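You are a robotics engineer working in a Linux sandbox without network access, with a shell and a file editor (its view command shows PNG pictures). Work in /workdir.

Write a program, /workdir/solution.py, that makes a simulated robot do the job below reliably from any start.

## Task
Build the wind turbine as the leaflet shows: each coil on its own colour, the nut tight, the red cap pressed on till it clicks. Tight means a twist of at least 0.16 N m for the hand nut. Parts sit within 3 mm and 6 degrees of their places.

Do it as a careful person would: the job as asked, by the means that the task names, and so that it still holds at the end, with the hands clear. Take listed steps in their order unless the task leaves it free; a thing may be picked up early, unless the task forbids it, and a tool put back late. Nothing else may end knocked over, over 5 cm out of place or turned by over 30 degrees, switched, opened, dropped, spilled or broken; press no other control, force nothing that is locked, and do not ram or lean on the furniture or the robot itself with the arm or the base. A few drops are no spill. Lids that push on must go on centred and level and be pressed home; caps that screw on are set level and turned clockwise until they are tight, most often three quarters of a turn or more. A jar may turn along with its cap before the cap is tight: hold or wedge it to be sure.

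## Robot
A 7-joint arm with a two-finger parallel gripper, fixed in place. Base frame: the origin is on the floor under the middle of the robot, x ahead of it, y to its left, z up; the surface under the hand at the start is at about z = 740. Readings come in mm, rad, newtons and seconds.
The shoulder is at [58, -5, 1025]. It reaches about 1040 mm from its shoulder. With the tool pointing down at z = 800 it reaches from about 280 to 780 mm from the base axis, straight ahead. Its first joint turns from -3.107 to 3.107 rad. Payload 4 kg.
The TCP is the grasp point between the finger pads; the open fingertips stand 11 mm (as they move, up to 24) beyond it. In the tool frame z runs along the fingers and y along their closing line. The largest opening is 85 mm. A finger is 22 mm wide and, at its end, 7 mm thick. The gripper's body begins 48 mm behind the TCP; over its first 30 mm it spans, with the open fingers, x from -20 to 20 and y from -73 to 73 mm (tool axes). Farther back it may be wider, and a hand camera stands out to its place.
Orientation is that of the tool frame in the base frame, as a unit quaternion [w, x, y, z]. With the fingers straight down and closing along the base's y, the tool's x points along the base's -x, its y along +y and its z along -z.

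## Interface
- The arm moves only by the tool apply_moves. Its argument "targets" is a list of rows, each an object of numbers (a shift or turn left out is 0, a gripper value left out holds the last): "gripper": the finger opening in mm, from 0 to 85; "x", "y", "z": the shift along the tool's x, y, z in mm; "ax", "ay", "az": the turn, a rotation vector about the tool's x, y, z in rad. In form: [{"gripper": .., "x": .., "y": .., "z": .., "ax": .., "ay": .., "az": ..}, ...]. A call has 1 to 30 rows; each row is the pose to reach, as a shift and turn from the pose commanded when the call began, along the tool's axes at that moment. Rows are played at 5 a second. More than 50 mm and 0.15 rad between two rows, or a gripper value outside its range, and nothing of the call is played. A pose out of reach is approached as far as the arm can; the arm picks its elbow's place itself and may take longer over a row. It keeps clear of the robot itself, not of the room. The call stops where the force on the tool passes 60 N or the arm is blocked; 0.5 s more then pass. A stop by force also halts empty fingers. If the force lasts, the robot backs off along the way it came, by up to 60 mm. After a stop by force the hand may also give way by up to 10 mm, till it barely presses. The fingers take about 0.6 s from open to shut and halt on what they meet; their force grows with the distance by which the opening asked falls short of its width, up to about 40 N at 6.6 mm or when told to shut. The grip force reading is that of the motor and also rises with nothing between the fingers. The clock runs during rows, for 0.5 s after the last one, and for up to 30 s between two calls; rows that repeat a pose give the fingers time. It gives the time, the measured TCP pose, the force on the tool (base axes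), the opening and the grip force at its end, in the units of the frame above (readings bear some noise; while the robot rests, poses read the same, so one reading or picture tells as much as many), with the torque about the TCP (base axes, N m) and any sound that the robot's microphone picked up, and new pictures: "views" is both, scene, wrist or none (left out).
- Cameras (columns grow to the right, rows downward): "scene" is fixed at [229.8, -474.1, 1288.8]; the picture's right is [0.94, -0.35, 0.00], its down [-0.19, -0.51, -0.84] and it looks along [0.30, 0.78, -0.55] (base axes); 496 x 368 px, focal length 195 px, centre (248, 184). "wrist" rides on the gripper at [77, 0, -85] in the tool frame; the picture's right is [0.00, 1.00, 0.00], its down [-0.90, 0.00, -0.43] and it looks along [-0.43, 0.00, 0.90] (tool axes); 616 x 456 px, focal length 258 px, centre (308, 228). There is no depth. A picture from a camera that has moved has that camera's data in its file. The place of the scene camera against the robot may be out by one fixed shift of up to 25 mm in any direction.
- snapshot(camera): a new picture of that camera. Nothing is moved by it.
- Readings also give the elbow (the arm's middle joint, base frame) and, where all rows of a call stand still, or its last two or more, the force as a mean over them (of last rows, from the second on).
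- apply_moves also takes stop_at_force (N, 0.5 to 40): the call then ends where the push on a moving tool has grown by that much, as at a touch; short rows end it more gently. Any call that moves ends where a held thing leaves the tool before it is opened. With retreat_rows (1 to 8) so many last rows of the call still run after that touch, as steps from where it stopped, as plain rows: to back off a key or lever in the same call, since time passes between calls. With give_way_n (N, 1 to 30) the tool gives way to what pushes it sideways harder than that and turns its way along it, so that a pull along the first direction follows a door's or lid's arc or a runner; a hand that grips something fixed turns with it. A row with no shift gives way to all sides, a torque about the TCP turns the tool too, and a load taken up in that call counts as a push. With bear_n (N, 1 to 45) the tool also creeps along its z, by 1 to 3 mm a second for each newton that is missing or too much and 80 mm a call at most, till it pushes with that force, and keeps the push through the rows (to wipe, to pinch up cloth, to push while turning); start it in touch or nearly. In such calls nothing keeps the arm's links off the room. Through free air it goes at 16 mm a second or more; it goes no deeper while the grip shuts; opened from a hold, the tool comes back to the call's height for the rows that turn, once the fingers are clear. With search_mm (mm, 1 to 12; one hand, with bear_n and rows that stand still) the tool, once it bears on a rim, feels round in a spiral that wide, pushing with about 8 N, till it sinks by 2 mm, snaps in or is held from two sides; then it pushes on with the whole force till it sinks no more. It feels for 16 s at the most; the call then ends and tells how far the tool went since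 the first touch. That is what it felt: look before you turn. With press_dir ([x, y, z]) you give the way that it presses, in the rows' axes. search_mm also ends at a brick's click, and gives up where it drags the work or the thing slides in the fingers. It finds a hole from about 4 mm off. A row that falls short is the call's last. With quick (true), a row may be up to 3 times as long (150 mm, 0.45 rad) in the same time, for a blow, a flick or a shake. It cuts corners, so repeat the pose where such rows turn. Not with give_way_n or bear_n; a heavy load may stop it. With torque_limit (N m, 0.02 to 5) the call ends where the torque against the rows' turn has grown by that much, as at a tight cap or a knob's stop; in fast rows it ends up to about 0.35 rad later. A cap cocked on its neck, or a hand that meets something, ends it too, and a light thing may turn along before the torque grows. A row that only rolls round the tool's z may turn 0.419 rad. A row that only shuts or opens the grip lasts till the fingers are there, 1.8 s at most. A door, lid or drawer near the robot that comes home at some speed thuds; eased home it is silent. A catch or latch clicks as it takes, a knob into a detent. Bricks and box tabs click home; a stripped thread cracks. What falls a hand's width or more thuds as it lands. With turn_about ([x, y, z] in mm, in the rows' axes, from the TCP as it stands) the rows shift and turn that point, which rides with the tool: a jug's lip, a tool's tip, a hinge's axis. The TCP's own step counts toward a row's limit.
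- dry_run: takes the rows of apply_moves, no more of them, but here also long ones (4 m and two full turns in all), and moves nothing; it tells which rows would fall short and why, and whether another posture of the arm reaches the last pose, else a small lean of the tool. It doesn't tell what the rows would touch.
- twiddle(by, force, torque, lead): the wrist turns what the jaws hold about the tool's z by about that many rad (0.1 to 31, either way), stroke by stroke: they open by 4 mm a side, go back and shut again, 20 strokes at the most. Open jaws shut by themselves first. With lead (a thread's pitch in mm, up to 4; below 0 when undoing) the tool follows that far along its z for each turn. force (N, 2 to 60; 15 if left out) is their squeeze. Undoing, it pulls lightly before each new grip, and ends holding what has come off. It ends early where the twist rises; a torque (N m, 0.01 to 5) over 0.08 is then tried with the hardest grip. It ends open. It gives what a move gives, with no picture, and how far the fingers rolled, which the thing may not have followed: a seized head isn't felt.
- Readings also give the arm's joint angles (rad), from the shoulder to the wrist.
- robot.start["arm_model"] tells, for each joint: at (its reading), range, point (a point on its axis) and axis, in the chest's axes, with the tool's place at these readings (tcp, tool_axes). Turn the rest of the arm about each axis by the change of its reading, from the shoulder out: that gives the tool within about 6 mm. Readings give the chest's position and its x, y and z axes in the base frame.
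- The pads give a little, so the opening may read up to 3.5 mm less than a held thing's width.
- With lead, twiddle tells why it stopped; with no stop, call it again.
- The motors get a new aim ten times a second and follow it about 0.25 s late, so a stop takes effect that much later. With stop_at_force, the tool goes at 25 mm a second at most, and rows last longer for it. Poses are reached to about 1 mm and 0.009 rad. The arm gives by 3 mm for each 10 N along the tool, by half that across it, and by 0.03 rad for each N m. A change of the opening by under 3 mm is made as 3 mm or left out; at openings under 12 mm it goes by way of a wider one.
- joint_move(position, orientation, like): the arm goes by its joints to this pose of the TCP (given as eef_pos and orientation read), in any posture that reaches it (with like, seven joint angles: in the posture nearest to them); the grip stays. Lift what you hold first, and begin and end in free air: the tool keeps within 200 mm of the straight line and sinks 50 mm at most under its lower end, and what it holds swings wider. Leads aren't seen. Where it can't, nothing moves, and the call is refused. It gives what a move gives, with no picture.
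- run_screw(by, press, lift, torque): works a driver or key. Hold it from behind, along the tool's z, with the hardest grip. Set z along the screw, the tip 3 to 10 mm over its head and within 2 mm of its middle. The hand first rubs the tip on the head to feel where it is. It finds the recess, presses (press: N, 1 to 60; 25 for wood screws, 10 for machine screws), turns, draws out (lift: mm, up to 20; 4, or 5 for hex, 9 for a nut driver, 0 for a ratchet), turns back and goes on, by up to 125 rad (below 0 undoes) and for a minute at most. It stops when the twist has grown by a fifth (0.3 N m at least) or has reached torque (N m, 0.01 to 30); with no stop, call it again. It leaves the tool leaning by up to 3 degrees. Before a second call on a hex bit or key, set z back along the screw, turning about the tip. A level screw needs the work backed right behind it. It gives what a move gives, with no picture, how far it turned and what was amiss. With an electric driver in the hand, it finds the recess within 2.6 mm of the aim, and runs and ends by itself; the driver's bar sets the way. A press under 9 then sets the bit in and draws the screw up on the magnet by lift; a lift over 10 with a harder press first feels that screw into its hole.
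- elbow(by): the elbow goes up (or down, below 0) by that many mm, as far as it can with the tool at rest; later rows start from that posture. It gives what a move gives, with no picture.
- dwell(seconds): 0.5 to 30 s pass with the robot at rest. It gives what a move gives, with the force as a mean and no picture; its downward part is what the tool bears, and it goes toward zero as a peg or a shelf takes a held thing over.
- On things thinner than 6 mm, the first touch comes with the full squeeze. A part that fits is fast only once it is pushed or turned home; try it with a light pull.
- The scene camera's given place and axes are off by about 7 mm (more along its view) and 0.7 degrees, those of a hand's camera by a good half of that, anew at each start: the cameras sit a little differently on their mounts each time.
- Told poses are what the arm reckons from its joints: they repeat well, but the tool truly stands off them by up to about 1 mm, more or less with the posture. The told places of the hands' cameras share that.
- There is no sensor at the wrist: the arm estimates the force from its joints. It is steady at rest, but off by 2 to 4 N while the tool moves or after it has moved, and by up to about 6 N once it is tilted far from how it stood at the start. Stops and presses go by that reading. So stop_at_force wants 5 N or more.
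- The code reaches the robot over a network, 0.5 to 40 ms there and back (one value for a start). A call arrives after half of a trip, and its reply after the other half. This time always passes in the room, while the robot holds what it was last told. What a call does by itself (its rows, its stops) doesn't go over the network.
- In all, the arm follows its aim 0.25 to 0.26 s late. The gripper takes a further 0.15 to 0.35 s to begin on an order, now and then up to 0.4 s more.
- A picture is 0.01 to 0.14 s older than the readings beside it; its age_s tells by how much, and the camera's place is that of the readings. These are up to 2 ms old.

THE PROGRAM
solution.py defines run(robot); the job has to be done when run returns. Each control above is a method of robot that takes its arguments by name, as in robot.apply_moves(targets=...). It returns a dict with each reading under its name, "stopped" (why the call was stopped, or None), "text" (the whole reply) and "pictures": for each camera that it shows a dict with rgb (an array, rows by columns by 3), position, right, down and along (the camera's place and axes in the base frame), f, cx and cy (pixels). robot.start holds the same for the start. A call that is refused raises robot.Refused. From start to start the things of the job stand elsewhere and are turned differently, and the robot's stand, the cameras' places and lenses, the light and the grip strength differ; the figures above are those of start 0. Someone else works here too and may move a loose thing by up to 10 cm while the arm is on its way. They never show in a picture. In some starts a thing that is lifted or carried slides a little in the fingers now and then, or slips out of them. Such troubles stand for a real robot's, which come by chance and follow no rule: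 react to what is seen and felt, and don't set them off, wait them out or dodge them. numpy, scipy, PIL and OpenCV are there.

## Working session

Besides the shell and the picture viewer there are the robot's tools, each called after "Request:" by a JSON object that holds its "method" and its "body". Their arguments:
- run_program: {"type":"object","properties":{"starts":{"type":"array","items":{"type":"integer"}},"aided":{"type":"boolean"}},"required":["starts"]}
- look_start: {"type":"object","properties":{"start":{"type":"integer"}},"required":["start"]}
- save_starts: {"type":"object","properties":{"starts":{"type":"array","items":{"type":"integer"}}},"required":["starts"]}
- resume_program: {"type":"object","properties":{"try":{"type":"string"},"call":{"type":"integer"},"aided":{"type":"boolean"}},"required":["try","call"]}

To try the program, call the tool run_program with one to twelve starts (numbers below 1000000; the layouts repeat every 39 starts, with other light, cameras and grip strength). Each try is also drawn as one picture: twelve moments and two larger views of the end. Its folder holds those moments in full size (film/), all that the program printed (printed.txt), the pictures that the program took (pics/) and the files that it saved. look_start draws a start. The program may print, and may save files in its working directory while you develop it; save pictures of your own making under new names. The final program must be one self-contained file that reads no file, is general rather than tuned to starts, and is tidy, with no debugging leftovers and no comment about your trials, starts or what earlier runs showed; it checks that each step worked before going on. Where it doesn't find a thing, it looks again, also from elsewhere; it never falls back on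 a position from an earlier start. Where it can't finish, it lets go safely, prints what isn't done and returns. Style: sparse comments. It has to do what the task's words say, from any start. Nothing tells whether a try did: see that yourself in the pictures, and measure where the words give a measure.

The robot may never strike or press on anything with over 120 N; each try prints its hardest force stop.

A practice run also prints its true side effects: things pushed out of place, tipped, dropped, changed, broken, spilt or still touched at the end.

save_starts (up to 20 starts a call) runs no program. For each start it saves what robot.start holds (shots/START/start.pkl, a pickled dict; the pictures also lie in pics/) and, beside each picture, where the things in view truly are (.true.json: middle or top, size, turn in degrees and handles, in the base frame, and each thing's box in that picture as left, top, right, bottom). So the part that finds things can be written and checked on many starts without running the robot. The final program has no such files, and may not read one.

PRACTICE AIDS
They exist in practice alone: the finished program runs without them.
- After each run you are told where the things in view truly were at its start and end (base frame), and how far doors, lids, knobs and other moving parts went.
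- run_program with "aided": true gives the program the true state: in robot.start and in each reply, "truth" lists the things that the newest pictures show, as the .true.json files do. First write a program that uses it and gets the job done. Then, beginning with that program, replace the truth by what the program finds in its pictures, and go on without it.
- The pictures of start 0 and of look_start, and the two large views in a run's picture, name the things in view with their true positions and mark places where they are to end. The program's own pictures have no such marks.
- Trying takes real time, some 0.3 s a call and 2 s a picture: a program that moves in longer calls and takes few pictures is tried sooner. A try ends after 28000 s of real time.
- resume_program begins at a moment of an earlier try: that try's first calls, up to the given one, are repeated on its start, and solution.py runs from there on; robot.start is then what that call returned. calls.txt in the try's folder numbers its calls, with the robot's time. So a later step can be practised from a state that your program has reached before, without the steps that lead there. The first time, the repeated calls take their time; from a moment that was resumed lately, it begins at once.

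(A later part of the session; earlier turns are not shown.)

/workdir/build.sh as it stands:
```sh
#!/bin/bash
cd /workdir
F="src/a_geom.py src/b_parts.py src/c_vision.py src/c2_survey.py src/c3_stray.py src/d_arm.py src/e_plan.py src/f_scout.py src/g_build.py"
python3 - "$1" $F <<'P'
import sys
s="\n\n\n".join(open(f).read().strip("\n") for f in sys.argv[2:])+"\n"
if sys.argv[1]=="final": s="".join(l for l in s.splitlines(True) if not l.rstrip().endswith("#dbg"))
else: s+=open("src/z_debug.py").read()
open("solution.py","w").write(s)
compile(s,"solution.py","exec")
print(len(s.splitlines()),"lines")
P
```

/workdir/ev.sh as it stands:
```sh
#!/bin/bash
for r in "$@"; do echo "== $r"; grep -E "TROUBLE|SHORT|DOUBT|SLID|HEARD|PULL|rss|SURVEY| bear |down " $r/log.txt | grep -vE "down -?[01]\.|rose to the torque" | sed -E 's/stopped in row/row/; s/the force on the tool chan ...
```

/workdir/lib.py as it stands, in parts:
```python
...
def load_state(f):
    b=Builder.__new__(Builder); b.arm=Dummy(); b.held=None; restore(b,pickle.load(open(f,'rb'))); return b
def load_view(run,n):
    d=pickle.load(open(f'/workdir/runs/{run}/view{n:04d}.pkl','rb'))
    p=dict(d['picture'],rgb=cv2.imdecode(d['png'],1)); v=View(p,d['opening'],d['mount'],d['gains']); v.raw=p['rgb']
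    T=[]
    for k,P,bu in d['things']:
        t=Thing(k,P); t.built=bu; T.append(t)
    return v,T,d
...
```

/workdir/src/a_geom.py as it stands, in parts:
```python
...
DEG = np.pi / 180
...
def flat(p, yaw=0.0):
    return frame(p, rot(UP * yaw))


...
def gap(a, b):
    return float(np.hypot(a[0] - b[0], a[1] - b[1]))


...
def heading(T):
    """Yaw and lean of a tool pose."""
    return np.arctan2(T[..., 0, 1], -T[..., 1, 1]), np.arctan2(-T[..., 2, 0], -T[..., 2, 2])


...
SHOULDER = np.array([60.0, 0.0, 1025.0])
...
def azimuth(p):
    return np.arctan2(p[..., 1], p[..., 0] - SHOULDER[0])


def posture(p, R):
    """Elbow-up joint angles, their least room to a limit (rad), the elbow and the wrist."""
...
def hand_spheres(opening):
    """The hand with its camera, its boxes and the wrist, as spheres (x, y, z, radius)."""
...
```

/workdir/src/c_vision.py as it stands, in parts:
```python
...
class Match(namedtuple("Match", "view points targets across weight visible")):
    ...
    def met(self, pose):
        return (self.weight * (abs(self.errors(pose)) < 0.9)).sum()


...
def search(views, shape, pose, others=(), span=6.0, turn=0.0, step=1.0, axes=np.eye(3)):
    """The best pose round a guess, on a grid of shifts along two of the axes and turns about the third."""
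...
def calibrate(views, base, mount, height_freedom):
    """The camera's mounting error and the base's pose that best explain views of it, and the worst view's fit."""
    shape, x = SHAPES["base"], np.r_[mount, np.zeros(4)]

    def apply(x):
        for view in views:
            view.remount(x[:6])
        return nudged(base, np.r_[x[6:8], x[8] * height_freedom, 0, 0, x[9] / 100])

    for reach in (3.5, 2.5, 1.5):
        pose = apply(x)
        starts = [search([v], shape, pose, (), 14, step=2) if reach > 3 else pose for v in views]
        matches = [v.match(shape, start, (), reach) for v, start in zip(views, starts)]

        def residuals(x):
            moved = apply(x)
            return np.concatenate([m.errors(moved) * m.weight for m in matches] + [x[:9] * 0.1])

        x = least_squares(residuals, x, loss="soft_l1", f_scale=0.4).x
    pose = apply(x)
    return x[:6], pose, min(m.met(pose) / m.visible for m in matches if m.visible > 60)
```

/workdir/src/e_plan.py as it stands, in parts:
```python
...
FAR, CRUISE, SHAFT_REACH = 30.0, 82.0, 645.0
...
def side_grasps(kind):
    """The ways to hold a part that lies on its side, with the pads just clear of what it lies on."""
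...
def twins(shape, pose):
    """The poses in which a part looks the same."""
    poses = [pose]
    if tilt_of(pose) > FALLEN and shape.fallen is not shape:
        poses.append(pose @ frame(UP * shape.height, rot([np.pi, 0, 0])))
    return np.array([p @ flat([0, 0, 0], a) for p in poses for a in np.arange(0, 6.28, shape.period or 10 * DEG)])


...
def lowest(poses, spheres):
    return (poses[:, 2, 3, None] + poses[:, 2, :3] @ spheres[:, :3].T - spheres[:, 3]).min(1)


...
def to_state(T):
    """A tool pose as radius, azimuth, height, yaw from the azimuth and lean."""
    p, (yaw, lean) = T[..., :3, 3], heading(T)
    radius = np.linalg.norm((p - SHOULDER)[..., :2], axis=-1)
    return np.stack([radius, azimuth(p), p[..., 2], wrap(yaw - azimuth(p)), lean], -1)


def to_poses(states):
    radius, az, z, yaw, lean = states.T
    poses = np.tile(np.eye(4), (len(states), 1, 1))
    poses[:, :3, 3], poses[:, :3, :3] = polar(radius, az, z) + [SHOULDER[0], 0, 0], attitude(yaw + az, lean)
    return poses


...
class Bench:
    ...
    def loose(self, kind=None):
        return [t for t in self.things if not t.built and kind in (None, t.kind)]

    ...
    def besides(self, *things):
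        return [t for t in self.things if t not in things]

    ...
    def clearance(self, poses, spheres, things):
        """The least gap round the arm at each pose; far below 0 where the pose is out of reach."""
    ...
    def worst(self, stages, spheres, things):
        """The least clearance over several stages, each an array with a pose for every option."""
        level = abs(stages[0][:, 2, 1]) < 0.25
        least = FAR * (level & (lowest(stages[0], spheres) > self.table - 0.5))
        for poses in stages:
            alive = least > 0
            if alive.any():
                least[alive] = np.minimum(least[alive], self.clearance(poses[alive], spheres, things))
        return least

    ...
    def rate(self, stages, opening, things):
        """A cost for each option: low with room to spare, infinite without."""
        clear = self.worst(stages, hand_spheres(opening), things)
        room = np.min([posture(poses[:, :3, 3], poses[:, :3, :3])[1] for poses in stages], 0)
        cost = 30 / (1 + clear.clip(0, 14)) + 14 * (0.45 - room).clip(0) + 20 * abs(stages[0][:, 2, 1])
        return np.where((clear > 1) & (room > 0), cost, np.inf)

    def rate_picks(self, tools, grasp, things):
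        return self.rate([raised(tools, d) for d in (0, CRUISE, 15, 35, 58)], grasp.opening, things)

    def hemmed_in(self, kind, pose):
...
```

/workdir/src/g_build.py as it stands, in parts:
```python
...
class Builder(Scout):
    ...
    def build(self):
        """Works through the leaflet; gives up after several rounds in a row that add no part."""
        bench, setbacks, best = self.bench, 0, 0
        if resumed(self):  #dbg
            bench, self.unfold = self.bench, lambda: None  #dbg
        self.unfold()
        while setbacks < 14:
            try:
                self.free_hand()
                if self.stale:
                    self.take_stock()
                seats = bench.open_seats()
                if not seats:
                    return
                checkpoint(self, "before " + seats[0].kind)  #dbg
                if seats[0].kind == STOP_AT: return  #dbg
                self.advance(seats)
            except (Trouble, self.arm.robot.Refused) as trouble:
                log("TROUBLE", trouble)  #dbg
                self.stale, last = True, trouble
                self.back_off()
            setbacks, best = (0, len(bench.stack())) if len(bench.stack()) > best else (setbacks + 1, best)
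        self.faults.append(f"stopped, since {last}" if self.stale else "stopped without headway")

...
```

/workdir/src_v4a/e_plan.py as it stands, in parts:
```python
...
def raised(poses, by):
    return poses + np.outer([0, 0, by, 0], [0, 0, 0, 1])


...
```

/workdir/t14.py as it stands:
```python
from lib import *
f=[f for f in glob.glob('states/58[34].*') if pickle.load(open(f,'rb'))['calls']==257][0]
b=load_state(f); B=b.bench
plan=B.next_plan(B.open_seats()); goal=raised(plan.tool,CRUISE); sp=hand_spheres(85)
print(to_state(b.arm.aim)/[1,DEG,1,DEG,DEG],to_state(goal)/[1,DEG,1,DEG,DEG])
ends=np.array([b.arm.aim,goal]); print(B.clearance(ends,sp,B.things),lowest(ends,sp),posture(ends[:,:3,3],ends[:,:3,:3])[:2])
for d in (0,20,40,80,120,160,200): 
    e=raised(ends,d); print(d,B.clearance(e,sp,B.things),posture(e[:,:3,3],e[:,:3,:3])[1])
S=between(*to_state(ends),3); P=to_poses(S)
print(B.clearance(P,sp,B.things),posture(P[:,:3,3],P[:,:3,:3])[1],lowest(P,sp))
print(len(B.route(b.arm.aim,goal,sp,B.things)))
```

```bash
cd /workdir && export OMP_NUM_THREADS=1 && grep -l PULL runs/*/log.txt; python3 - <<'E'
p='src/e_plan.py'; s=open(p).read()
s=s.replace('''    """The poses in which a part looks the same."""
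    poses = [pose]
''','''    """The poses in which a part looks the same; of a round part, one has its y level."""
    poses = [pose := pose if shape.period else pose @ flat([0, 0, 0], np.arctan2(pose[2, 1], pose[2, 0]))]
''')
s=s.replace('''    poses = [pose := pose if shape.period else pose @ flat([0, 0, 0], np.arctan2(pose[2, 1], pose[2, 0]))]
''','''    if not shape.period:
        pose = pose @ flat([0, 0, 0], np.arctan2(pose[2, 1], pose[2, 0]))
    poses = [pose]
''')
s=s.replace('''        return self.rate([raised(tools, d) for d in (0, CRUISE, 15, 35, 58)], grasp.opening, things)
''','''        arrival = to_poses(to_state(raised(tools, CRUISE)))
        return self.rate([tools, arrival] + [raised(tools, d) for d in (15, 35, 58)], grasp.opening, things)
''')
s=s.replace("level = abs(stages[0][:, 2, 1]) < 0.25","level = abs(stages[0][:, 2, 1]) < 0.16")
open(p,'w').write(s)
p='src/c_vision.py'; s=open(p).read()
s=s.replace("min(m.met(pose) / m.visible for m in matches if m.visible > 60)","min((m.met(pose) / m.visible for m in matches if m.visible > 60), default=0)")
open(p,'w').write(s)
p='src/g_build.py'; s=open(p).read()
s=s.replace("bench, setbacks, best = self.bench, 0, 0","bench, setbacks, best, reason = self.bench, 0, 0, None")
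s=s.replace("self.stale, last = True, trouble","self.stale, reason = True, trouble")
s=s.replace('''f"stopped, since {last}" if self.stale else "stopped without headway"''','''f"stopped, since {reason}" if reason else "stopped without headway"''')
open(p,'w').write(s)
E
python3 t14.py 2>&1 | head -3; python3 t14.py 2>&1 | tail -1;  python3 t12.py 0 "red coil" cap;  python3 t2.py runs/017*/first.pkl; grep -h "turbine base" -o runs/*/printed.txt | head -1; python3 - <<'E'
import json,glob
for f in sorted(glob.glob('/workdir/shots/*/pics/*scene*.true.json'),key=lambda f:int(f.split('/')[3])):
    d=json.load(open(f)); d=d if isinstance(d,list) else d.get('things',d)
    for t in d:
        if 'base' in str(t.get('name','')): print(f.split('/')[3],t.get('middle'),end=' | ')
E
```

```text
runs/017_start6/log.txt
runs/017_start8/log.txt
plan cap 18 13.2 [25, -65]
[ 639.43  -32.96  856.12 -136.82   15.01] [657.34 -35.72 850.05 -66.67  25.  ]
[30. 30.] [842.63 835.85] (array([[-0.67,  0.83, -0.  ,  1.26, -0.25,  0.9 , -2.15],
10
red coil 45 s r590 a-18: 15>15 35>-55 | r562 a145: 45>-45 | r597 a88: 35>-55 | r666 a-142: 45>-45 | r530 a-53: 45>-45 | r630 a-37: 45>-45 | r550 a107: NONE | r555 a114: 35>-55 | r584 a-102: 35>-55 | r508 a-15: 25>-65 | r600 a-10: -0>0 45>-45 | r585 a98: 35>-55 | r556 a166: 25>-65 | r602 a-159: 15>15 35>-55
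cap 41 s r419 a89: NONE | r578 a-55: 25>-65 | r529 a142: NONE | r516 a-2: 25>-65 | r376 a161: NONE | r549 a-87: 25>-65 | r454 a-72: 0>0 25>-65 | r412 a-152: NONE | r586 a-94: 0>0 35>-55 | r588 a-100: 35>-55 | r605 a-83: 25>-65 | r536 a105: 35>-55 | r536 a26: NONE | r525 a-96: 0>0 35>-55
017_start12 21 rows 815 cpu 22 route 14 1.3 ['cap: move cap 800 lean -18'] 
017_start14 21 rows 790 cpu 21 route 12 1.5 ['magnet disc: move bush 729 lean -18', 'nut: move nut 744 lean -18'] 
017_start5 21 rows 910 cpu 24 route 16 2.9 ['scoop: move scoop 826 lean 35'] 
017_start6 21 rows 896 cpu 20 route 13 1.3 ['pull30@0', 'scoop: move scoop 732 lean 0', 'nut: move nut 818 lean -35'] 
017_start8 21 rows 913 cpu 21 route 14 1.3 ['red coil: move bush 588 lean 0', 'pull60@6', 'magnet disc: move magnet disc 806 lean -35'] 
017_start9 21 rows 768 cpu 21 route 13 1.1 ['nut: move nut 891 lean -35', 'cap: move cap 785 lean -18'] 
0 None | 1 None | 2 None | 3 None | 4 None | 5 None | 6 None | 7 None | 8 None | 9 None | 10 None | 11 None | 12 None | 13 None | 14 None | 15 None | 16 None | 17 None | 18 None | 19 None | 
```

```bash
cd /workdir && ./build.sh && rm -rf src_v4b && cp -r src src_v4b
```

```text
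2007 lines
```

Request:
{"method": "run_program", "body": {"starts": [0,3,5,6,8,9,10,14], "aided": true}}

```text
start 0: the program ran to its end; ended at 820 s after 412 calls; force stops 0; side effects: none; picture: runs/021_start0/film.png
truly, at the start (base frame, mm): turbine base middle [647.0, 150.0, 864.0], turned -90.0 degrees; red coil middle [494.0, 191.0, 748.0], turned 74.0 degrees; yellow coil middle [488.0, 40.0, 748.0], turned 64.0 degrees; blue coil middle [521.0, 354.0, 748.0], turned -26.0 degrees; red coil middle [417.0, 327.0, 748.0], turned -100.0 degrees; yellow coil middle [508.0, 114.0, 748.0], turned -76.0 degrees; blue coil middle [549.0, 424.0, 748.0], turned 11.0 degrees; ball bearing middle [429.0, 102.0, 746.0], turned -163.0 degrees; magnet disc middle [685.0, 368.0, 753.0], turned -92.0 degrees; wind scoop middle [413.0, 28.0, 775.0], turned -102.0 degrees; wind scoop middle [483.0, -151.0, 775.0], turned -83.0 degrees; wind scoop middle [396.0, -229.0, 775.0], turned 82.0 degrees; wind scoop middle [411.0, -59.0, 775.0], turned -10.0 degrees; wind scoop middle [605.0, -281.0, 775.0], turned 173.0 degrees; wind scoop middle [506.0, -246.0, 775.0], turned 24.0 degrees; pegged disc middle [668.0, -76.0, 751.0], turned -43.0 degrees
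truly, at the end (base frame, mm): turbine base middle [647.0, 150.0, 864.0], turned -90.0 degrees; magnet disc middle [640.0, 150.0, 793.0], turned -90.0 degrees; wind scoop middle [603.0, 117.0, 888.0], turned -149.0 degrees; wind scoop middle [651.0, 102.0, 823.0], turned -90.0 degrees; wind scoop middle [688.0, 135.0, 888.0], turned -31.0 degrees; wind scoop middle [592.0, 166.0, 823.0], turned 151.0 degrees; pegged disc middle [640.0, 151.0, 859.0], turned 30.0 degrees; cover disc middle [641.0, 150.0, 924.0], turned 150.0 degrees; rain cap middle [640.0, 150.0, 988.0], turned -128.0 degrees
The turbine is built.

start 3: the program ran to its end; ended at 856 s after 414 calls; force stops 0; side effects: none; picture: runs/021_start3/film.png
truly, at the start (base frame, mm): turbine base middle [597.0, 150.0, 864.0], turned -90.0 degrees; red coil middle [365.0, 389.0, 748.0], turned 159.0 degrees; yellow coil middle [381.0, 308.0, 748.0], turned -52.0 degrees; blue coil middle [461.0, 226.0, 748.0], turned -79.0 degrees; red coil middle [431.0, 406.0, 748.0], turned -162.0 degrees; yellow coil middle [441.0, 105.0, 748.0], turned 20.0 degrees; blue coil middle [459.0, 302.0, 748.0], turned -79.0 degrees; ball bearing middle [348.0, 118.0, 746.0], turned 131.0 degrees; magnet disc middle [605.0, 360.0, 753.0], turned -73.0 degrees; wind scoop middle [375.0, 10.0, 775.0], turned -43.0 degrees; wind scoop middle [390.0, -92.0, 775.0], turned -78.0 degrees; wind scoop middle [437.0, -227.0, 775.0], turned 171.0 degrees; wind scoop middle [455.0, 24.0, 775.0], turned -105.0 degrees; wind scoop middle [459.0, -130.0, 775.0], turned -92.0 degrees; wind scoop middle [547.0, -262.0, 775.0], turned -162.0 degrees; pegged disc middle [609.0, -93.0, 751.0], turned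 -34.0 degrees
truly, at the end (base frame, mm): turbine base middle [646.0, 101.0, 864.0], turned -90.0 degrees; magnet disc middle [639.0, 101.0, 793.0], turned -90.0 degrees; wind scoop middle [688.0, 87.0, 888.0], turned -30.0 degrees; wind scoop middle [591.0, 116.0, 823.0], turned 151.0 degrees; wind scoop middle [603.0, 67.0, 888.0], turned -149.0 degrees; wind scoop middle [651.0, 52.0, 823.0], turned -89.0 degrees; pegged disc middle [640.0, 101.0, 859.0], turned 31.0 degrees; cover disc middle [639.0, 102.0, 924.0], turned -89.0 degrees; ball bearing middle [640.0, 101.0, 942.0], turned -58.0 degrees; brass collar middle [639.0, 101.0, 954.0], turned 136.0 degrees; hand nut middle [639.0, 101.0, 968.0], turned -113.0 degrees; rain cap middle [639.0, 101.0, 988.0], turned 42.0 degrees
The turbine is built.

start 5: the program ran to its end; ended at 1763 s after 814 calls; force stops 0; side effects: none; picture: runs/021_start5/film.png
truly, at the start (base frame, mm): turbine base middle [672.0, 172.0, 864.0], turned -85.0 degrees; red coil middle [509.0, 471.0, 748.0], turned -141.0 degrees; yellow coil middle [513.0, 203.0, 748.0], turned -139.0 degrees; blue coil middle [437.0, 187.0, 748.0], turned 85.0 degrees; red coil middle [520.0, 321.0, 748.0], turned 124.0 degrees; yellow coil middle [423.0, 103.0, 748.0], turned -122.0 degrees; blue coil middle [532.0, 392.0, 748.0], turned 173.0 degrees; ball bearing middle [429.0, 293.0, 746.0], turned -8.0 degrees; magnet disc middle [693.0, 412.0, 753.0], turned 177.0 degrees; wind scoop middle [449.0, 19.0, 775.0], turned -82.0 degrees; wind scoop middle [429.0, -105.0, 775.0], turned 159.0 degrees; wind scoop middle [591.0, -131.0, 775.0], turned -124.0 degrees; wind scoop middle [522.0, -32.0, 775.0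], turned -121.0 degrees; wind scoop middle [600.0, -253.0, 775.0], turned -48.0 degrees; wind scoop middle [853.0, -214.0, 775.0], turned 141.0 degrees; pegged disc middle [729.0, -48.0, 751.0], turned 176.0 degrees
truly, at the end (base frame, mm): turbine base middle [672.0, 172.0, 864.0], turned -85.0 degrees; magnet disc middle [665.0, 171.0, 793.0], turned 155.0 degrees; wind scoop middle [632.0, 134.0, 888.0], turned -145.0 degrees; wind scoop middle [627.0, -170.0, 757.0], turned -131.0 degrees; wind scoop middle [616.0, 181.0, 823.0], turned 155.0 degrees; wind scoop middle [649.0, 219.0, 888.0], turned 95.0 degrees; pegged disc middle [665.0, 172.0, 859.0], turned 155.0 degrees; cover disc middle [624.0, 638.0, 751.0], turned -18.0 degrees; ball bearing middle [390.0, 34.0, 746.0], turned 176.0 degrees; brass collar middle [512.0, 44.0, 746.0], turned -115.0 degrees; hand nut middle [552.0, -350.0, 747.0], turned -103.0 degrees; rain cap middle [480.0, -397.0, 750.0], turned -25.0 degrees
Not done: stopped, since the base was not found again; not built in: 1 x bearing, 1 x bush, 1 x nut, 1 x cap, 1 x scoop, 1 x cover disc

start 6: the program ran to its end; ended at 899 s after 451 calls; force stops 0; side effects: none; picture: runs/021_start6/film.png
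truly, at the start (base frame, mm): turbine base middle [727.0, 31.0, 864.0], turned -92.0 degrees; red coil middle [472.0, 357.0, 748.0], turned 106.0 degrees; yellow coil middle [572.0, 27.0, 748.0], turned 26.0 degrees; blue coil middle [502.0, 68.0, 748.0], turned -10.0 degrees; red coil middle [534.0, 310.0, 748.0], turned -167.0 degrees; yellow coil middle [489.0, 5.0, 748.0], turned -88.0 degrees; blue coil middle [504.0, 150.0, 748.0], turned 17.0 degrees; ball bearing middle [811.0, 404.0, 746.0], turned -139.0 degrees; magnet disc middle [705.0, 260.0, 753.0], turned -73.0 degrees; wind scoop middle [445.0, -114.0, 775.0], turned 147.0 degrees; wind scoop middle [474.0, -238.0, 775.0], turned -31.0 degrees; wind scoop middle [679.0, -369.0, 775.0], turned 71.0 degrees; wind scoop middle [536.0, -72.0, 775.0], turned -138.0 degrees; wind scoop middle [562.0, -206.0, 775.0], turned -108.0 degrees; wind scoop middle [574.0, -431.0, 775.0], turned 73.0 degrees; pegged disc middle [697.0, -171.0, 751.0], turned 180.0 degrees
truly, at the end (base frame, mm): turbine base middle [699.0, 29.0, 864.0], turned -93.0 degrees; ball bearing middle [693.0, 30.0, 942.0], turned -143.0 degrees; magnet disc middle [692.0, 29.0, 793.0], turned -94.0 degrees; wind scoop middle [740.0, 13.0, 888.0], turned -34.0 degrees; wind scoop middle [654.0, -2.0, 888.0], turned -153.0 degrees; wind scoop middle [701.0, -20.0, 823.0], turned -94.0 degrees; wind scoop middle [646.0, 48.0, 823.0], turned 146.0 degrees; pegged disc middle [693.0, 30.0, 859.0], turned 147.0 degrees; cover disc middle [693.0, 30.0, 924.0], turned 147.0 degrees; hand nut middle [692.0, 30.0, 968.0], turned -15.0 degrees; rain cap middle [692.0, 30.0, 988.0], turned 105.0 degrees
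The turbine is built.

start 8: the program ran to its end; ended at 1053 s after 524 calls; force stops 0; side effects: none; picture: runs/021_start8/film.png
truly, at the start (base frame, mm): turbine base middle [725.0, 182.0, 864.0], turned -180.0 degrees; red coil middle [459.0, 315.0, 748.0], turned 133.0 degrees; yellow coil middle [469.0, 453.0, 748.0], turned 62.0 degrees; blue coil middle [542.0, 95.0, 748.0], turned -89.0 degrees; red coil middle [572.0, 288.0, 748.0], turned -99.0 degrees; yellow coil middle [480.0, 101.0, 748.0], turned 106.0 degrees; blue coil middle [598.0, 489.0, 748.0], turned 31.0 degrees; ball bearing middle [550.0, 402.0, 746.0], turned 0.0 degrees; magnet disc middle [748.0, 421.0, 753.0], turned -91.0 degrees; wind scoop middle [518.0, 186.0, 775.0], turned -130.0 degrees; wind scoop middle [568.0, -264.0, 775.0], turned 100.0 degrees; wind scoop middle [506.0, -147.0, 775.0], turned -91.0 degrees; wind scoop middle [565.0, 9.0, 775.0], turned -86.0 degrees; wind scoop middle [567.0, -90.0, 775.0], turned -100.0 degrees; wind scoop middle [501.0, 10.0, 775.0], turned -88.0 degrees; pegged disc middle [725.0, -54.0, 751.0], turned -49.0 degrees
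truly, at the end (base frame, mm): turbine base middle [669.0, 166.0, 864.0], turned -180.0 degrees; magnet disc middle [669.0, 172.0, 793.0], turned -180.0 degrees; wind scoop middle [620.0, 161.0, 823.0], turned -179.0 degrees; wind scoop middle [656.0, 124.0, 888.0], turned -119.0 degrees; pegged disc middle [670.0, 172.0, 859.0], turned -59.0 degrees; cover disc middle [670.0, 172.0, 924.0], turned -59.0 degrees; rain cap middle [669.0, 173.0, 988.0], turned 147.0 degrees
The turbine is built.

start 9: the program ran to its end; ended at 1705 s after 767 calls; force stops 0; side effects: none; picture: runs/021_start9/film.png
truly, at the start (base frame, mm): turbine base middle [647.0, 0.0, 864.0], turned -90.0 degrees; red coil middle [429.0, 165.0, 748.0], turned 80.0 degrees; yellow coil middle [497.0, -81.0, 748.0], turned 176.0 degrees; blue coil middle [430.0, -11.0, 748.0], turned -81.0 degrees; red coil middle [467.0, 95.0, 748.0], turned -22.0 degrees; yellow coil middle [454.0, -304.0, 748.0], turned 9.0 degrees; blue coil middle [497.0, 172.0, 748.0], turned -57.0 degrees; ball bearing middle [471.0, 297.0, 746.0], turned -100.0 degrees; magnet disc middle [659.0, 235.0, 753.0], turned -72.0 degrees; wind scoop middle [413.0, -114.0, 775.0], turned -81.0 degrees; wind scoop middle [623.0, -439.0, 775.0], turned -147.0 degrees; wind scoop middle [456.0, -401.0, 775.0], turned -98.0 degrees; wind scoop middle [424.0, -212.0, 775.0], turned 58.0 degrees; wind scoop middle [494.0, -232.0, 775.0], turned -94.0 degrees; wind scoop middle [550.0, -398.0, 775.0], turned 88.0 degrees; pegged disc middle [660.0, -225.0, 751.0], turned -30.0 degrees
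truly, at the end (base frame, mm): turbine base middle [647.0, 0.0, 864.0], turned -90.0 degrees; magnet disc middle [640.0, 0.0, 793.0], turned -90.0 degrees; wind scoop middle [592.0, 15.0, 823.0], turned 150.0 degrees; wind scoop middle [628.0, 49.0, 888.0], turned 90.0 degrees; wind scoop middle [604.0, -34.0, 888.0], turned -149.0 degrees; wind scoop middle [651.0, -49.0, 823.0], turned -91.0 degrees; wind scoop middle [481.0, -352.0, 757.0], turned 37.0 degrees; pegged disc middle [640.0, 0.0, 859.0], turned 30.0 degrees; cover disc middle [674.0, 422.0, 751.0], turned -87.0 degrees; ball bearing middle [406.0, 268.0, 746.0], turned 84.0 degrees; brass collar middle [509.0, -145.0, 746.0], turned -151.0 degrees; hand nut middle [901.0, -291.0, 747.0], turned 50.0 degrees; rain cap middle [696.0, -460.0, 750.0], turned -31.0 degrees
Not done: stopped, since the base was not found again; not built in: 1 x bearing, 1 x bush, 1 x nut, 1 x cap, 1 x scoop, 1 x cover disc

start 10: the program ran to its end; ended at 1005 s after 455 calls; force stops 0; side effects: none; picture: runs/021_start10/film.png
truly, at the start (base frame, mm): turbine base middle [547.0, 150.0, 864.0], turned -90.0 degrees; red coil middle [398.0, 531.0, 748.0], turned -107.0 degrees; yellow coil middle [382.0, 299.0, 748.0], turned -82.0 degrees; blue coil middle [354.0, 371.0, 748.0], turned -81.0 degrees; red coil middle [317.0, 230.0, 748.0], turned -61.0 degrees; yellow coil middle [366.0, 123.0, 748.0], turned -77.0 degrees; blue coil middle [296.0, 310.0, 748.0], turned -135.0 degrees; ball bearing middle [415.0, -7.0, 746.0], turned -10.0 degrees; magnet disc middle [569.0, 371.0, 753.0], turned -60.0 degrees; wind scoop middle [327.0, 11.0, 775.0], turned 143.0 degrees; wind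 scoop middle [318.0, -170.0, 775.0], turned -176.0 degrees; wind scoop middle [408.0, -309.0, 775.0], turned 98.0 degrees; wind scoop middle [329.0, -98.0, 775.0], turned 47.0 degrees; wind scoop middle [408.0, -77.0, 775.0], turned -92.0 degrees; wind scoop middle [415.0, -191.0, 775.0], turned -94.0 degrees; pegged disc middle [568.0, -95.0, 751.0], turned -33.0 degrees
truly, at the end (base frame, mm): turbine base middle [547.0, 150.0, 864.0], turned -90.0 degrees; ball bearing middle [540.0, 150.0, 942.0], turned -60.0 degrees; magnet disc middle [540.0, 150.0, 793.0], turned -91.0 degrees; wind scoop middle [588.0, 136.0, 888.0], turned -31.0 degrees; wind scoop middle [503.0, 117.0, 888.0], turned -151.0 degrees; wind scoop middle [492.0, 165.0, 823.0], turned 149.0 degrees; wind scoop middle [551.0, 100.0, 823.0], turned -91.0 degrees; pegged disc middle [540.0, 151.0, 859.0], turned 150.0 degrees; cover disc middle [540.0, 150.0, 924.0], turned 30.0 degrees; brass collar middle [540.0, 150.0, 954.0], turned -29.0 degrees; hand nut middle [540.0, 150.0, 968.0], turned -6.0 degrees; rain cap middle [540.0, 150.0, 988.0], turned -143.0 degrees
The turbine is built.

start 14: the program ran to its end; ended at 884 s after 436 calls; force stops 0; side effects: none; picture: runs/021_start14/film.png
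truly, at the start (base frame, mm): turbine base middle [647.0, 100.0, 864.0], turned -90.0 degrees; red coil middle [486.0, 393.0, 748.0], turned 105.0 degrees; yellow coil middle [453.0, 181.0, 748.0], turned -139.0 degrees; blue coil middle [464.0, 107.0, 748.0], turned -96.0 degrees; red coil middle [447.0, 249.0, 748.0], turned -122.0 degrees; yellow coil middle [445.0, 54.0, 748.0], turned -90.0 degrees; blue coil middle [513.0, 329.0, 748.0], turned -87.0 degrees; ball bearing middle [427.0, 341.0, 746.0], turned -161.0 degrees; magnet disc middle [652.0, 326.0, 753.0], turned -80.0 degrees; wind scoop middle [421.0, -55.0, 775.0], turned -15.0 degrees; wind scoop middle [614.0, -305.0, 775.0], turned -61.0 degrees; wind scoop middle [423.0, -269.0, 775.0], turned 139.0 degrees; wind scoop middle [509.0, -14.0, 775.0], turned -81.0 degrees; wind scoop middle [445.0, -135.0, 775.0], turned -100.0 degrees; wind scoop middle [523.0, -253.0, 775.0], turned -12.0 degrees; pegged disc middle [663.0, -105.0, 751.0], turned -8.0 degrees
truly, at the end (base frame, mm): turbine base middle [647.0, 100.0, 864.0], turned -90.0 degrees; ball bearing middle [640.0, 100.0, 942.0], turned 130.0 degrees; magnet disc middle [640.0, 100.0, 793.0], turned -91.0 degrees; wind scoop middle [651.0, 51.0, 823.0], turned -90.0 degrees; wind scoop middle [603.0, 66.0, 888.0], turned -150.0 degrees; wind scoop middle [592.0, 115.0, 823.0], turned 149.0 degrees; pegged disc middle [641.0, 100.0, 859.0], turned 30.0 degrees; cover disc middle [639.0, 100.0, 924.0], turned 30.0 degrees; hand nut middle [640.0, 100.0, 968.0], turned 74.0 degrees; rain cap middle [640.0, 100.0, 988.0], turned -62.0 degrees
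The turbine is built.
```

```bash
cd /workdir; ./ev.sh runs/021_start{5,9} | cut -c1-110; grep -E "track|TROUBLE" runs/021_start5/log.txt | tail -42 | head -24 | cut -c1-150
```

```text
== runs/021_start5
[29] TROUBLE the base has been moved
[67] SURVEY missing {}
[87] DOUBT scoop [438.93  17.86 739.66] 81 8.7770405
[87] TROUBLE something has been moved
[144] SURVEY missing {}
[202]    hold [-0.0, 0.05, 1.82, 0.0, -0.0, 0.0] 0.68 41 34.8 SLID
[232] SHORT row 5: the held thing left the tool
[232] TROUBLE the bearing did not come up
[262] SURVEY missing {}
[309] SHORT row 5: the held thing left the tool
[309] TROUBLE the scoop did not come up
[335] SURVEY missing {'scoop': 1}
[447] SHORT row 8: force
[447]    down 3.29 [0.  2.2 2. ] [1.0, 0.51, 3.24, -0.27, -0.1, -0.11]
[463]    hold [0.02, 0.21, -5.68, -0.0, -0.0, 0.0] 0.95 57 6.1 SLID
[501] TROUBLE there is no way to bring a scoop to its place
[544] SURVEY missing {'scoop': 1}
[558] TROUBLE there is no way to bring a scoop to its place
[581] SURVEY missing {'scoop': 1}
[592] TROUBLE there is no way to bring a scoop to its place
[618] SURVEY missing {'scoop': 1}
[628] TROUBLE there is no way to bring a scoop to its place
[663] TROUBLE the base was not found again
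[680] TROUBLE the base was not found again
[700] TROUBLE the base was not found again
[729] TROUBLE the base was not found again
[746] TROUBLE the base was not found again
[767] TROUBLE the base was not found again
[796] TROUBLE the base was not found again
[813] TROUBLE the base was not found again
[814] rss MB 507 cpu 757
== runs/021_start9
[37] SURVEY missing {}
[128] HEARD thud
[128] SHORT row 4: the held thing left the tool
[128] TROUBLE row 4: the held thing left the tool
[161] SURVEY missing {}
[238] SHORT row 5: the held thing left the tool
[238] TROUBLE the scoop did not come up
[246] SHORT  robot's body; short by 29.0 mm and 0.0 rad) | joints allow a turn about the tool's z of
[246] TROUBLE the arm fell short on its way
[275] SURVEY missing {'scoop': 1}
[339]    hold [3.41, 0.2, 4.58, -0.02, -0.46, -0.19] 0.87 145 25.9 SLID
[379] TROUBLE there is no way to bring a scoop to its place
[402] SURVEY missing {'scoop': 1}
[412] TROUBLE there is no way to bring a scoop to its place
[447] SURVEY missing {'scoop': 1}
[468] TROUBLE there is no way to bring a scoop to its place
[491] SURVEY missing {'scoop': 1}
[502] TROUBLE there is no way to bring a scoop to its place
[527] SURVEY missing {'scoop': 1}
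[537] TROUBLE there is no way to bring a scoop to its place
[572] SURVEY missing {'scoop': 1}
[594] TROUBLE there is no way to bring a scoop to its place
[617] TROUBLE the base was not found again
[636] TROUBLE the base was not found again
[665] TROUBLE the base was not found again
[682] TROUBLE the base was not found again
[701] TROUBLE the base was not found again
[730] TROUBLE the base was not found again
[747] TROUBLE the base was not found again
[766] TROUBLE the base was not found again
[767] rss MB 510 cpu 937
[463 995s 963r]    track pegged disc [-0.03, 0.88, 0.14, 0.0, 0.0, -0.14] 0.83 71
[501 1060s 1039r] TROUBLE there is no way to bring a scoop to its place
[532 1112s 1071r]    track pegged disc [-0.09, -0.47, 0.32, 0.0, 0.0, 0.13] 0.94 228
[534 1114s 1072r]    track pegged disc [0.13, 0.02, 0.28, 0.0, 0.0, 0.29] 1.0 98
[558 1201s 1302r] TROUBLE there is no way to bring a scoop to its place
[579 1256s 1335r]    track pegged disc [-0.13, -0.14, -0.61, 0.0, 0.0, 0.0] 0.88 221
[581 1261s 1338r]    track pegged disc [-0.09, -0.06, 0.62, 0.0, 0.0, -0.15] 1.0 98
[592 1311s 1503r] TROUBLE there is no way to bring a scoop to its place
[616 1369s 1533r]    track pegged disc [0.23, -0.24, -0.52, 0.0, 0.0, -0.0] 0.83 189
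[618 1374s 1536r]    track pegged disc [-0.14, 0.29, 1.0, 0.0, 0.0, -0.27] 1.0 86
[628 1424s 1709r] TROUBLE there is no way to bring a scoop to its place
[661 1493s 1747r]    track pegged disc [0.25, -0.17, 0.83, 0.0, 0.0, -0.0] 0.57 211
[663 1496s 1749r]    track pegged disc [2.27, -1.27, 0.1, 0.0, 0.0, 2.69] 0.34 103
[663 1496s 1749r] TROUBLE the base was not found again
[680 1528s 1766r]    track pegged disc [0.62, -0.64, 1.97, 0.0, 0.0, -0.0] 0.26 223
[680 1528s 1766r]    track pegged disc [-0.2, 5.08, -1.42, 0.0, 0.0, 3.82] 0.24 323
[680 1528s 1768r]    track pegged disc [0.41, -0.45, 1.81, 0.0, 0.0, -0.37] 0.27 437
[680 1528s 1768r] TROUBLE the base was not found again
[700 1563s 1787r]    track pegged disc [2.06, 0.46, 0.91, 0.0, 0.0, 0.73] 0.36 232
[700 1563s 1787r]    track pegged disc [2.88, -0.83, -0.68, 0.0, 0.0, 2.6] 0.33 252
[700 1563s 1789r]    track pegged disc [0.83, -2.96, -0.3, 0.0, 0.0, 0.49] 0.26 378
[700 1563s 1789r] TROUBLE the base was not found again
[729 1610s 1818r]    track pegged disc [1.54, 0.12, 1.22, 0.0, 0.0, -0.3] 0.38 244
[729 1610s 1819r]    track pegged disc [2.82, -0.91, -0.41, 0.0, 0.0, 2.59] 0.34 293
```

```bash
cd /workdir && for s in 5 9; do echo == $s; grep -E "SUSPECT|stray|TROUBLE|SURVEY|placed|plan " runs/021_start$s/log.txt | sed -E 's/ [0-9]+s ([0-9]+r)\]/]/' | awk -F'[][]' -v a=$([ $s = 5 ] && echo 305 || echo 236) -v b=$([ $s = 5 ] && echo 560 || echo 415) '$2>=a && $2<=b' | grep -v "inf None" | cut -c1-140; done
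```

```text
== 5
[309] TROUBLE the scoop did not come up
[335] SURVEY missing {'scoop': 1}
[335]    placed scoop [0.42, 0.09, 0.03, 0.0, 0.0, 0.19] 0.01 329
[335]    placed scoop [-1.09, 0.85, -0.16, 0.0, 0.0, -0.3] 0.03 247
[335]    placed scoop [0.78, -0.37, -0.09, 0.0, 0.0, -0.05] 0.02 323
[335] SUSPECT scoop [ 618.   -165.    768.28] 90
[345]    stray scoop free 0.81 [ 625.9  -171.61  767.67] 90 -> 0.78 [ 625.86 -171.64  768.3 ] 90 598
[345] SUSPECT scoop [ 573.   -213.    774.66] 0
[345] SUSPECT scoop [549.    12.   774.66] 0
[345] SUSPECT scoop [465.   -78.   774.66] 0
[345] SUSPECT scoop [459.     3.   774.66] 0
[345] plan scoop 0 5.9 [0, 0]
[362]    placed scoop [0.53, -0.32, 0.1, 0.0, 0.0, 0.53] 0.78 108
[362] plan scoop 0 8.0 [0, 0]
[379]    placed scoop [-0.23, -0.21, 0.36, 0.0, 0.0, 0.2] 0.81 106
[379] plan scoop 0 9.8 [0, 0]
[398]    placed scoop [0.17, 0.26, 0.18, 0.0, 0.0, -0.14] 0.75 106
[398] plan pegged disc 0 18.0 [35, 35]
[418]    placed pegged disc [-0.16, -0.23, 0.36, 0.0, 0.0, 0.25] 0.97 90
[418] plan scoop 0 7.8 [0, 0]
[434]    placed scoop [0.66, 0.22, -0.24, 0.0, 0.0, 0.22] 0.91 65
[434] plan scoop 84 20.4 [-35, -35]
[451]    placed scoop [1.47, 0.15, -0.04, 0.0, 0.0, 1.12] 0.73 88
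[451] plan scoop 0 4.5 [0, 0]
[469]    placed scoop [-0.64, -0.25, -0.19, 0.0, 0.0, 0.13] 0.86 43
[469] plan nut 6 4.3 [0, 0]
[485]    placed nut [0.19, -0.43, 0.27, 0.0, 0.0, 0.0] 0.97 71
[485] plan cap 6 4.3 [0, 0]
[501]    placed cap [0.25, -0.04, -0.07, 0.0, 0.0, 0.0] 1.0 59
[501] TROUBLE there is no way to bring a scoop to its place
[544]    stray cap free 1.0 [ 480.46 -396.08  751.26] 0 -> 1.0 [ 480.53 -396.11  750.66] 0 257
[544] SURVEY missing {'scoop': 1}
[544]    placed scoop [0.39, 1.0, 0.03, 0.0, 0.0, 0.35] 0.0 305
[544] SUSPECT scoop [ 618.   -165.    768.28] 90
[558]    stray scoop free 0.82 [ 626.06 -171.53  767.9 ] 90 -> 0.79 [ 626.04 -171.56  768.3 ] 90 599
[558] SUSPECT scoop [638.74 181.54 888.55] 0
[558] SUSPECT scoop [ 597.   -195.    774.66] 0
[558] SUSPECT scoop [ 477.   -426.    745.96] 90
[558] SUSPECT scoop [ 483.   -384.    774.66] 0
[558] TROUBLE there is no way to bring a scoop to its place
== 9
[238] TROUBLE the scoop did not come up
[246] TROUBLE the arm fell short on its way
[275]    stray scoop free 0.86 [ 432.93 -413.81  775.52] 0 -> 0.86 [ 432.94 -413.83  775.19] 0 611
[275] SURVEY missing {'scoop': 1}
[275]    placed scoop [0.16, -0.04, -0.03, 0.0, 0.0, 0.18] 0.01 226
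[275]    placed scoop [0.5, -0.93, -0.01, 0.0, 0.0, -0.28] 0.01 366
[275] SUSPECT scoop [ 483.   -351.    768.82] 90
[288]    stray scoop free 0.78 [ 484.13 -350.17  768.35] 90 -> 0.77 [ 484.06 -350.2   768.84] 90 648
[288] SUSPECT scoop [ 453.   -384.    775.19] 0
[288] SUSPECT scoop [ 660.   -435.    775.19] 0
[288] SUSPECT scoop [ 594.   -471.    775.19] 0
[288] SUSPECT scoop [ 459.   -459.    775.19] 0
[288] plan scoop 0 8.2 [0, 0]
[307]    placed scoop [-0.12, 0.64, 0.03, 0.0, 0.0, 0.01] 0.75 106
[307] plan scoop 0 10.0 [0, 0]
[324]    placed scoop [-0.88, 0.09, 0.4, 0.0, 0.0, 0.32] 0.93 108
[324] plan pegged disc 0 14.1 [35, 35]
[346]    placed pegged disc [-0.09, -0.63, 0.44, 0.0, 0.0, -0.03] 1.0 101
[346] plan scoop 0 10.0 [0, 0]
[362]    placed scoop [-0.12, 0.49, -0.5, 0.0, 0.0, 0.68] 0.98 51
[362] plan scoop 0 14.9 [-18, -18]
[379]    placed scoop [-0.27, -0.31, -0.08, 0.0, 0.0, -0.98] 0.86 51
[379] TROUBLE there is no way to bring a scoop to its place
[402] SURVEY missing {'scoop': 1}
[402]    placed scoop [0.31, 0.22, 0.02, 0.0, 0.0, 0.33] 0.0 213
[402] SUSPECT scoop [ 483.   -351.    768.82] 90
[412]    stray scoop free 0.79 [ 484.3  -350.12  768.09] 90 -> 0.76 [ 484.16 -350.09  768.84] 90 666
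[412] SUSPECT scoop [622.83   0.67 889.15] 0
[412] SUSPECT scoop [589.83 -62.33 889.15] 0
[412] SUSPECT scoop [667.83  75.67 889.15] 0
[412] SUSPECT scoop [640.83 -35.33 889.15] 0
[412] TROUBLE there is no way to bring a scoop to its place
```

View /workdir/runs/021_start5/film.png

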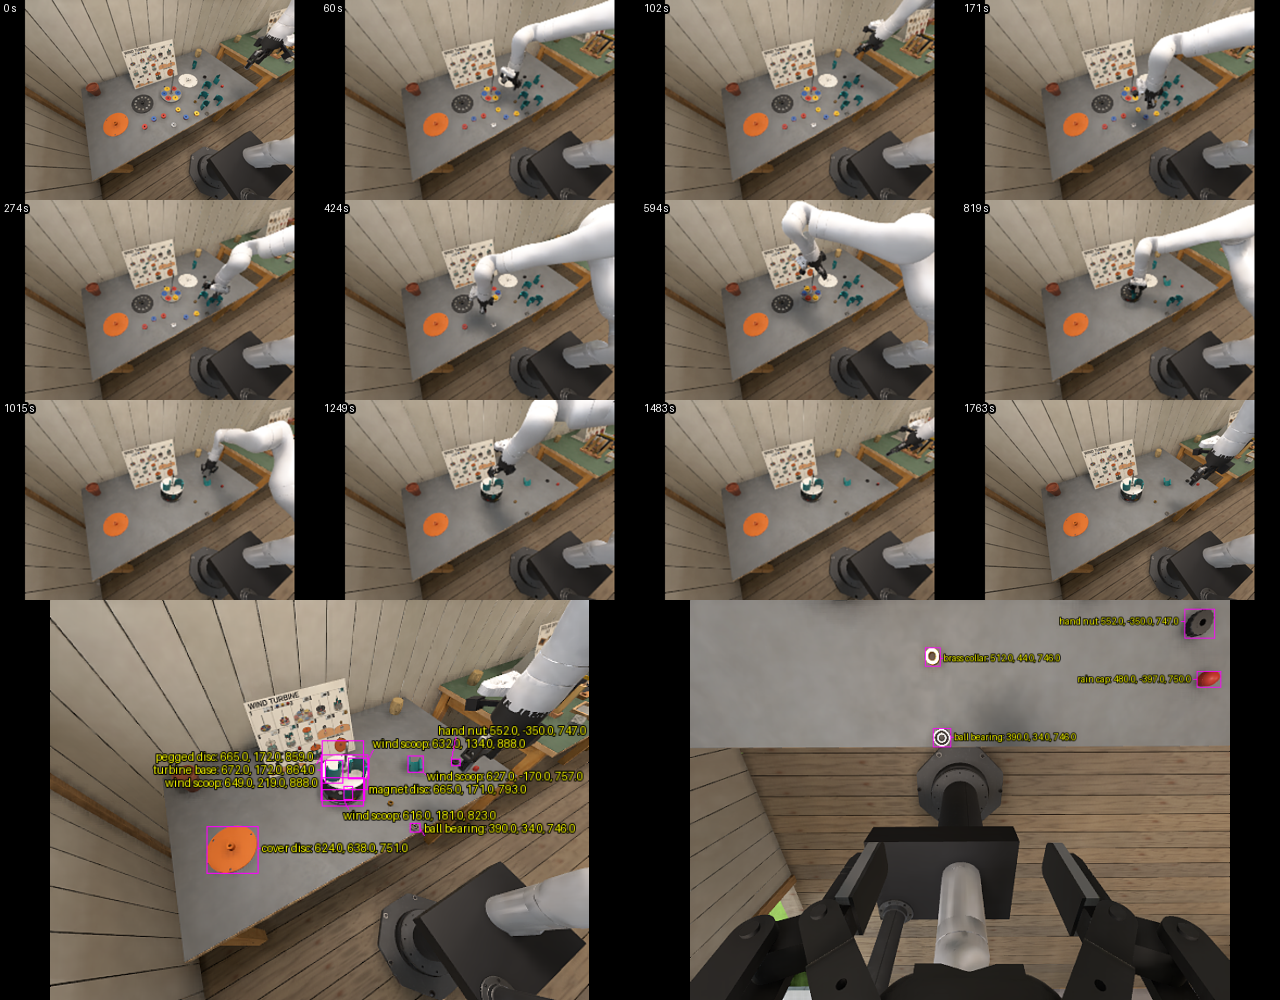

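```bash
cd /workdir && export OMP_NUM_THREADS=1 && cat >> lib.py <<'E'
def state_at(run,call):
    import re
    line=[l for l in open(f'/workdir/runs/{run}/replies.txt') if l.startswith(f'{call} ')][0]
    c=float(re.search(r'clock: ([\d.]+)',line)[1]); p=eval(re.search(r'eef_pos: (\[.*?\])',line)[1])
    return load_state('/workdir/states/%.1f_%.0f_%.0f_%.0f.pkl'%(c,*p))
E
cat > t14.py <<'E'
from lib import *
for run in ('021_start5','021_start9','021_start0','021_start8'):
    ns=sorted(int(f[-8:-4]) for f in glob.glob(f'runs/{run}/view*.pkl'))
    print(run,[(n,'%.0e'%abs((P:=load_view(run,n)[1][0].pose[:3,:3]).T@P-np.eye(3)).max()) for n in ns[30::30]+ns[-1:]])
for run,c in (('021_start5',558),('021_start9',412)):
    B=state_at(run,c).bench; part=[t for t in B.loose() if t.slant>.3][0]
    print(part.pose.round(2),gap(part.at,SHOULDER),azimuth(part.at)/DEG)
    for g in side_grasps('scoop'):
        tools=twins(part.shape,part.pose)@g.hold; sp=hand_spheres(g.opening)
        if tools[0,2,2]<0.1: print(np.round(heading(tools[0])).tolist(),(to_state(tools[0])/[1,DEG,1,DEG,DEG]).round(),'roll',tools[:,2,1],'low',lowest(tools,sp)-B.table,'clr',B.clearance(tools,sp,B.besides(part)),'room',posture(tools[:,:3,3],tools[:,:3,:3])[1],B.rate_picks(tools,g,B.besides(part)))
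E
python3 t14.py
```

```text
021_start5 [(75, '1e-15'), (146, '3e-14'), (226, '7e-12'), (305, '2e-09'), (385, '1e-07'), (471, '3e-05'), (542, '3e-04'), (618, '8e-03'), (684, '7e-02'), (748, '7e-02'), (813, '7e-02'), (813, '7e-02')]
021_start9 [(81, '4e-15'), (157, '1e-12'), (237, '3e-10'), (314, '7e-09'), (398, '2e-06'), (464, '1e-04'), (535, '1e-02'), (607, '1e-01'), (669, '3e-01'), (732, '3e-01'), (766, '3e-01')]
021_start0 [(81, '4e-15'), (162, '3e-12'), (244, '2e-09'), (328, '5e-07'), (411, '1e-05')]
021_start8 [(74, '4e-16'), (146, '4e-15'), (234, '3e-12'), (321, '7e-10'), (402, '5e-07'), (511, '1e-04'), (523, '1e-04')]
[[  -0.64    0.16    0.75  599.64]
 [  -0.73    0.18   -0.66 -148.57]
 [  -0.24   -0.97    0.    768.3 ]
 [   0.      0.      0.      1.  ]] 559.7223236543601 -15.39316505134056
[2.0, -1.0] [601. -18. 784. 157. -35.] roll [0.24] low [17.72] clr [-99.] room [-0.3] [inf]
[-1.0, 1.0] [601. -18. 784. -23.  35.] roll [-0.24] low [17.72] clr [-99.] room [-0.3] [inf]
[2.0, -1.0] [602. -18. 783. 157. -45.] roll [0.24] low [17.28] clr [-99.] room [-0.3] [inf]
[-1.0, 1.0] [602. -18. 783. -23.  45.] roll [-0.24] low [17.28] clr [-99.] room [-0.3] [inf]
[2.0, -0.0] [599. -18. 783. 157. -25.] roll [0.24] low [17.87] clr [-99.] room [-0.07] [inf]
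[-1.0, 0.0] [599. -18. 783. -23.  25.] roll [-0.24] low [17.87] clr [30.] room [0.31] [inf]
[2.0, -1.0] [602. -18. 782. 157. -55.] roll [0.24] low [16.59] clr [-99.] room [-0.37] [inf]
[-1.0, 1.0] [602. -18. 782. -23.  55.] roll [-0.24] low [12.83] clr [-99.] room [-0.37] [inf]
[2.0, -0.0] [597. -17. 783. 156. -15.] roll [0.24] low [17.74] clr [-99.] room [-0.11] [inf]
[-1.0, 0.0] [597. -17. 783. -24.  15.] roll [-0.24] low [17.74] clr [30.] room [0.68] [inf]
[2.0, 0.0] [594. -17. 780. 156.   0.] roll [0.24] low [17.03] clr [-99.] room [-0.14] [inf]
[-1.0, -0.0] [594. -17. 780. -24.  -0.] roll [-0.24] low [17.03] clr [30.] room [0.51] [inf]
[[   0.78   -0.19   -0.6   505.1 ]
 [   0.58   -0.14    0.8  -378.14]
 [  -0.23   -0.97    0.    768.84]
 [   0.      0.      0.      1.  ]] 584.0380010854659 -40.34991828934143
[-1.0, -1.0] [539. -39. 784. -14. -35.] roll [0.23] low [18.07] clr [30.] room [0.18] [inf]
[2.0, 1.0] [539. -39. 784. 166.  35.] roll [-0.23] low [18.07] clr [30.] room [0.18] [inf]
[-1.0, -1.0] [538. -39. 784. -14. -45.] roll [0.23] low [17.63] clr [-99.] room [-0.06] [inf]
[2.0, 1.0] [538. -39. 784. 166.  45.] roll [-0.23] low [17.63] clr [-99.] room [-0.06] [inf]
[-1.0, -0.0] [541. -39. 784. -14. -25.] roll [0.23] low [18.22] clr [30.] room [0.13] [inf]
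[2.0, 0.0] [541. -39. 784. 166.  25.] roll [-0.23] low [18.22] clr [30.] room [0.13] [inf]
[-1.0, -1.0] [538. -39. 783. -14. -55.] roll [0.23] low [16.93] clr [-99.] room [-0.23] [inf]
[2.0, 1.0] [538. -39. 783. 166.  55.] roll [-0.23] low [12.87] clr [-99.] room [-0.23] [inf]
[-1.0, -0.0] [543. -39. 783. -14. -15.] roll [0.23] low [18.09] clr [30.] room [0.29] [inf]
[2.0, 0.0] [543. -39. 783. 166.  15.] roll [-0.23] low [18.09] clr [30.] room [0.29] [inf]
[-1.0, 0.0] [547. -39. 781. -14.   0.] roll [0.23] low [17.37] clr [30.] room [0.67] [inf]
[2.0, -0.0] [547. -39. 781. 166.  -0.] roll [-0.23] low [17.37] clr [30.] room [0.31] [inf]
```

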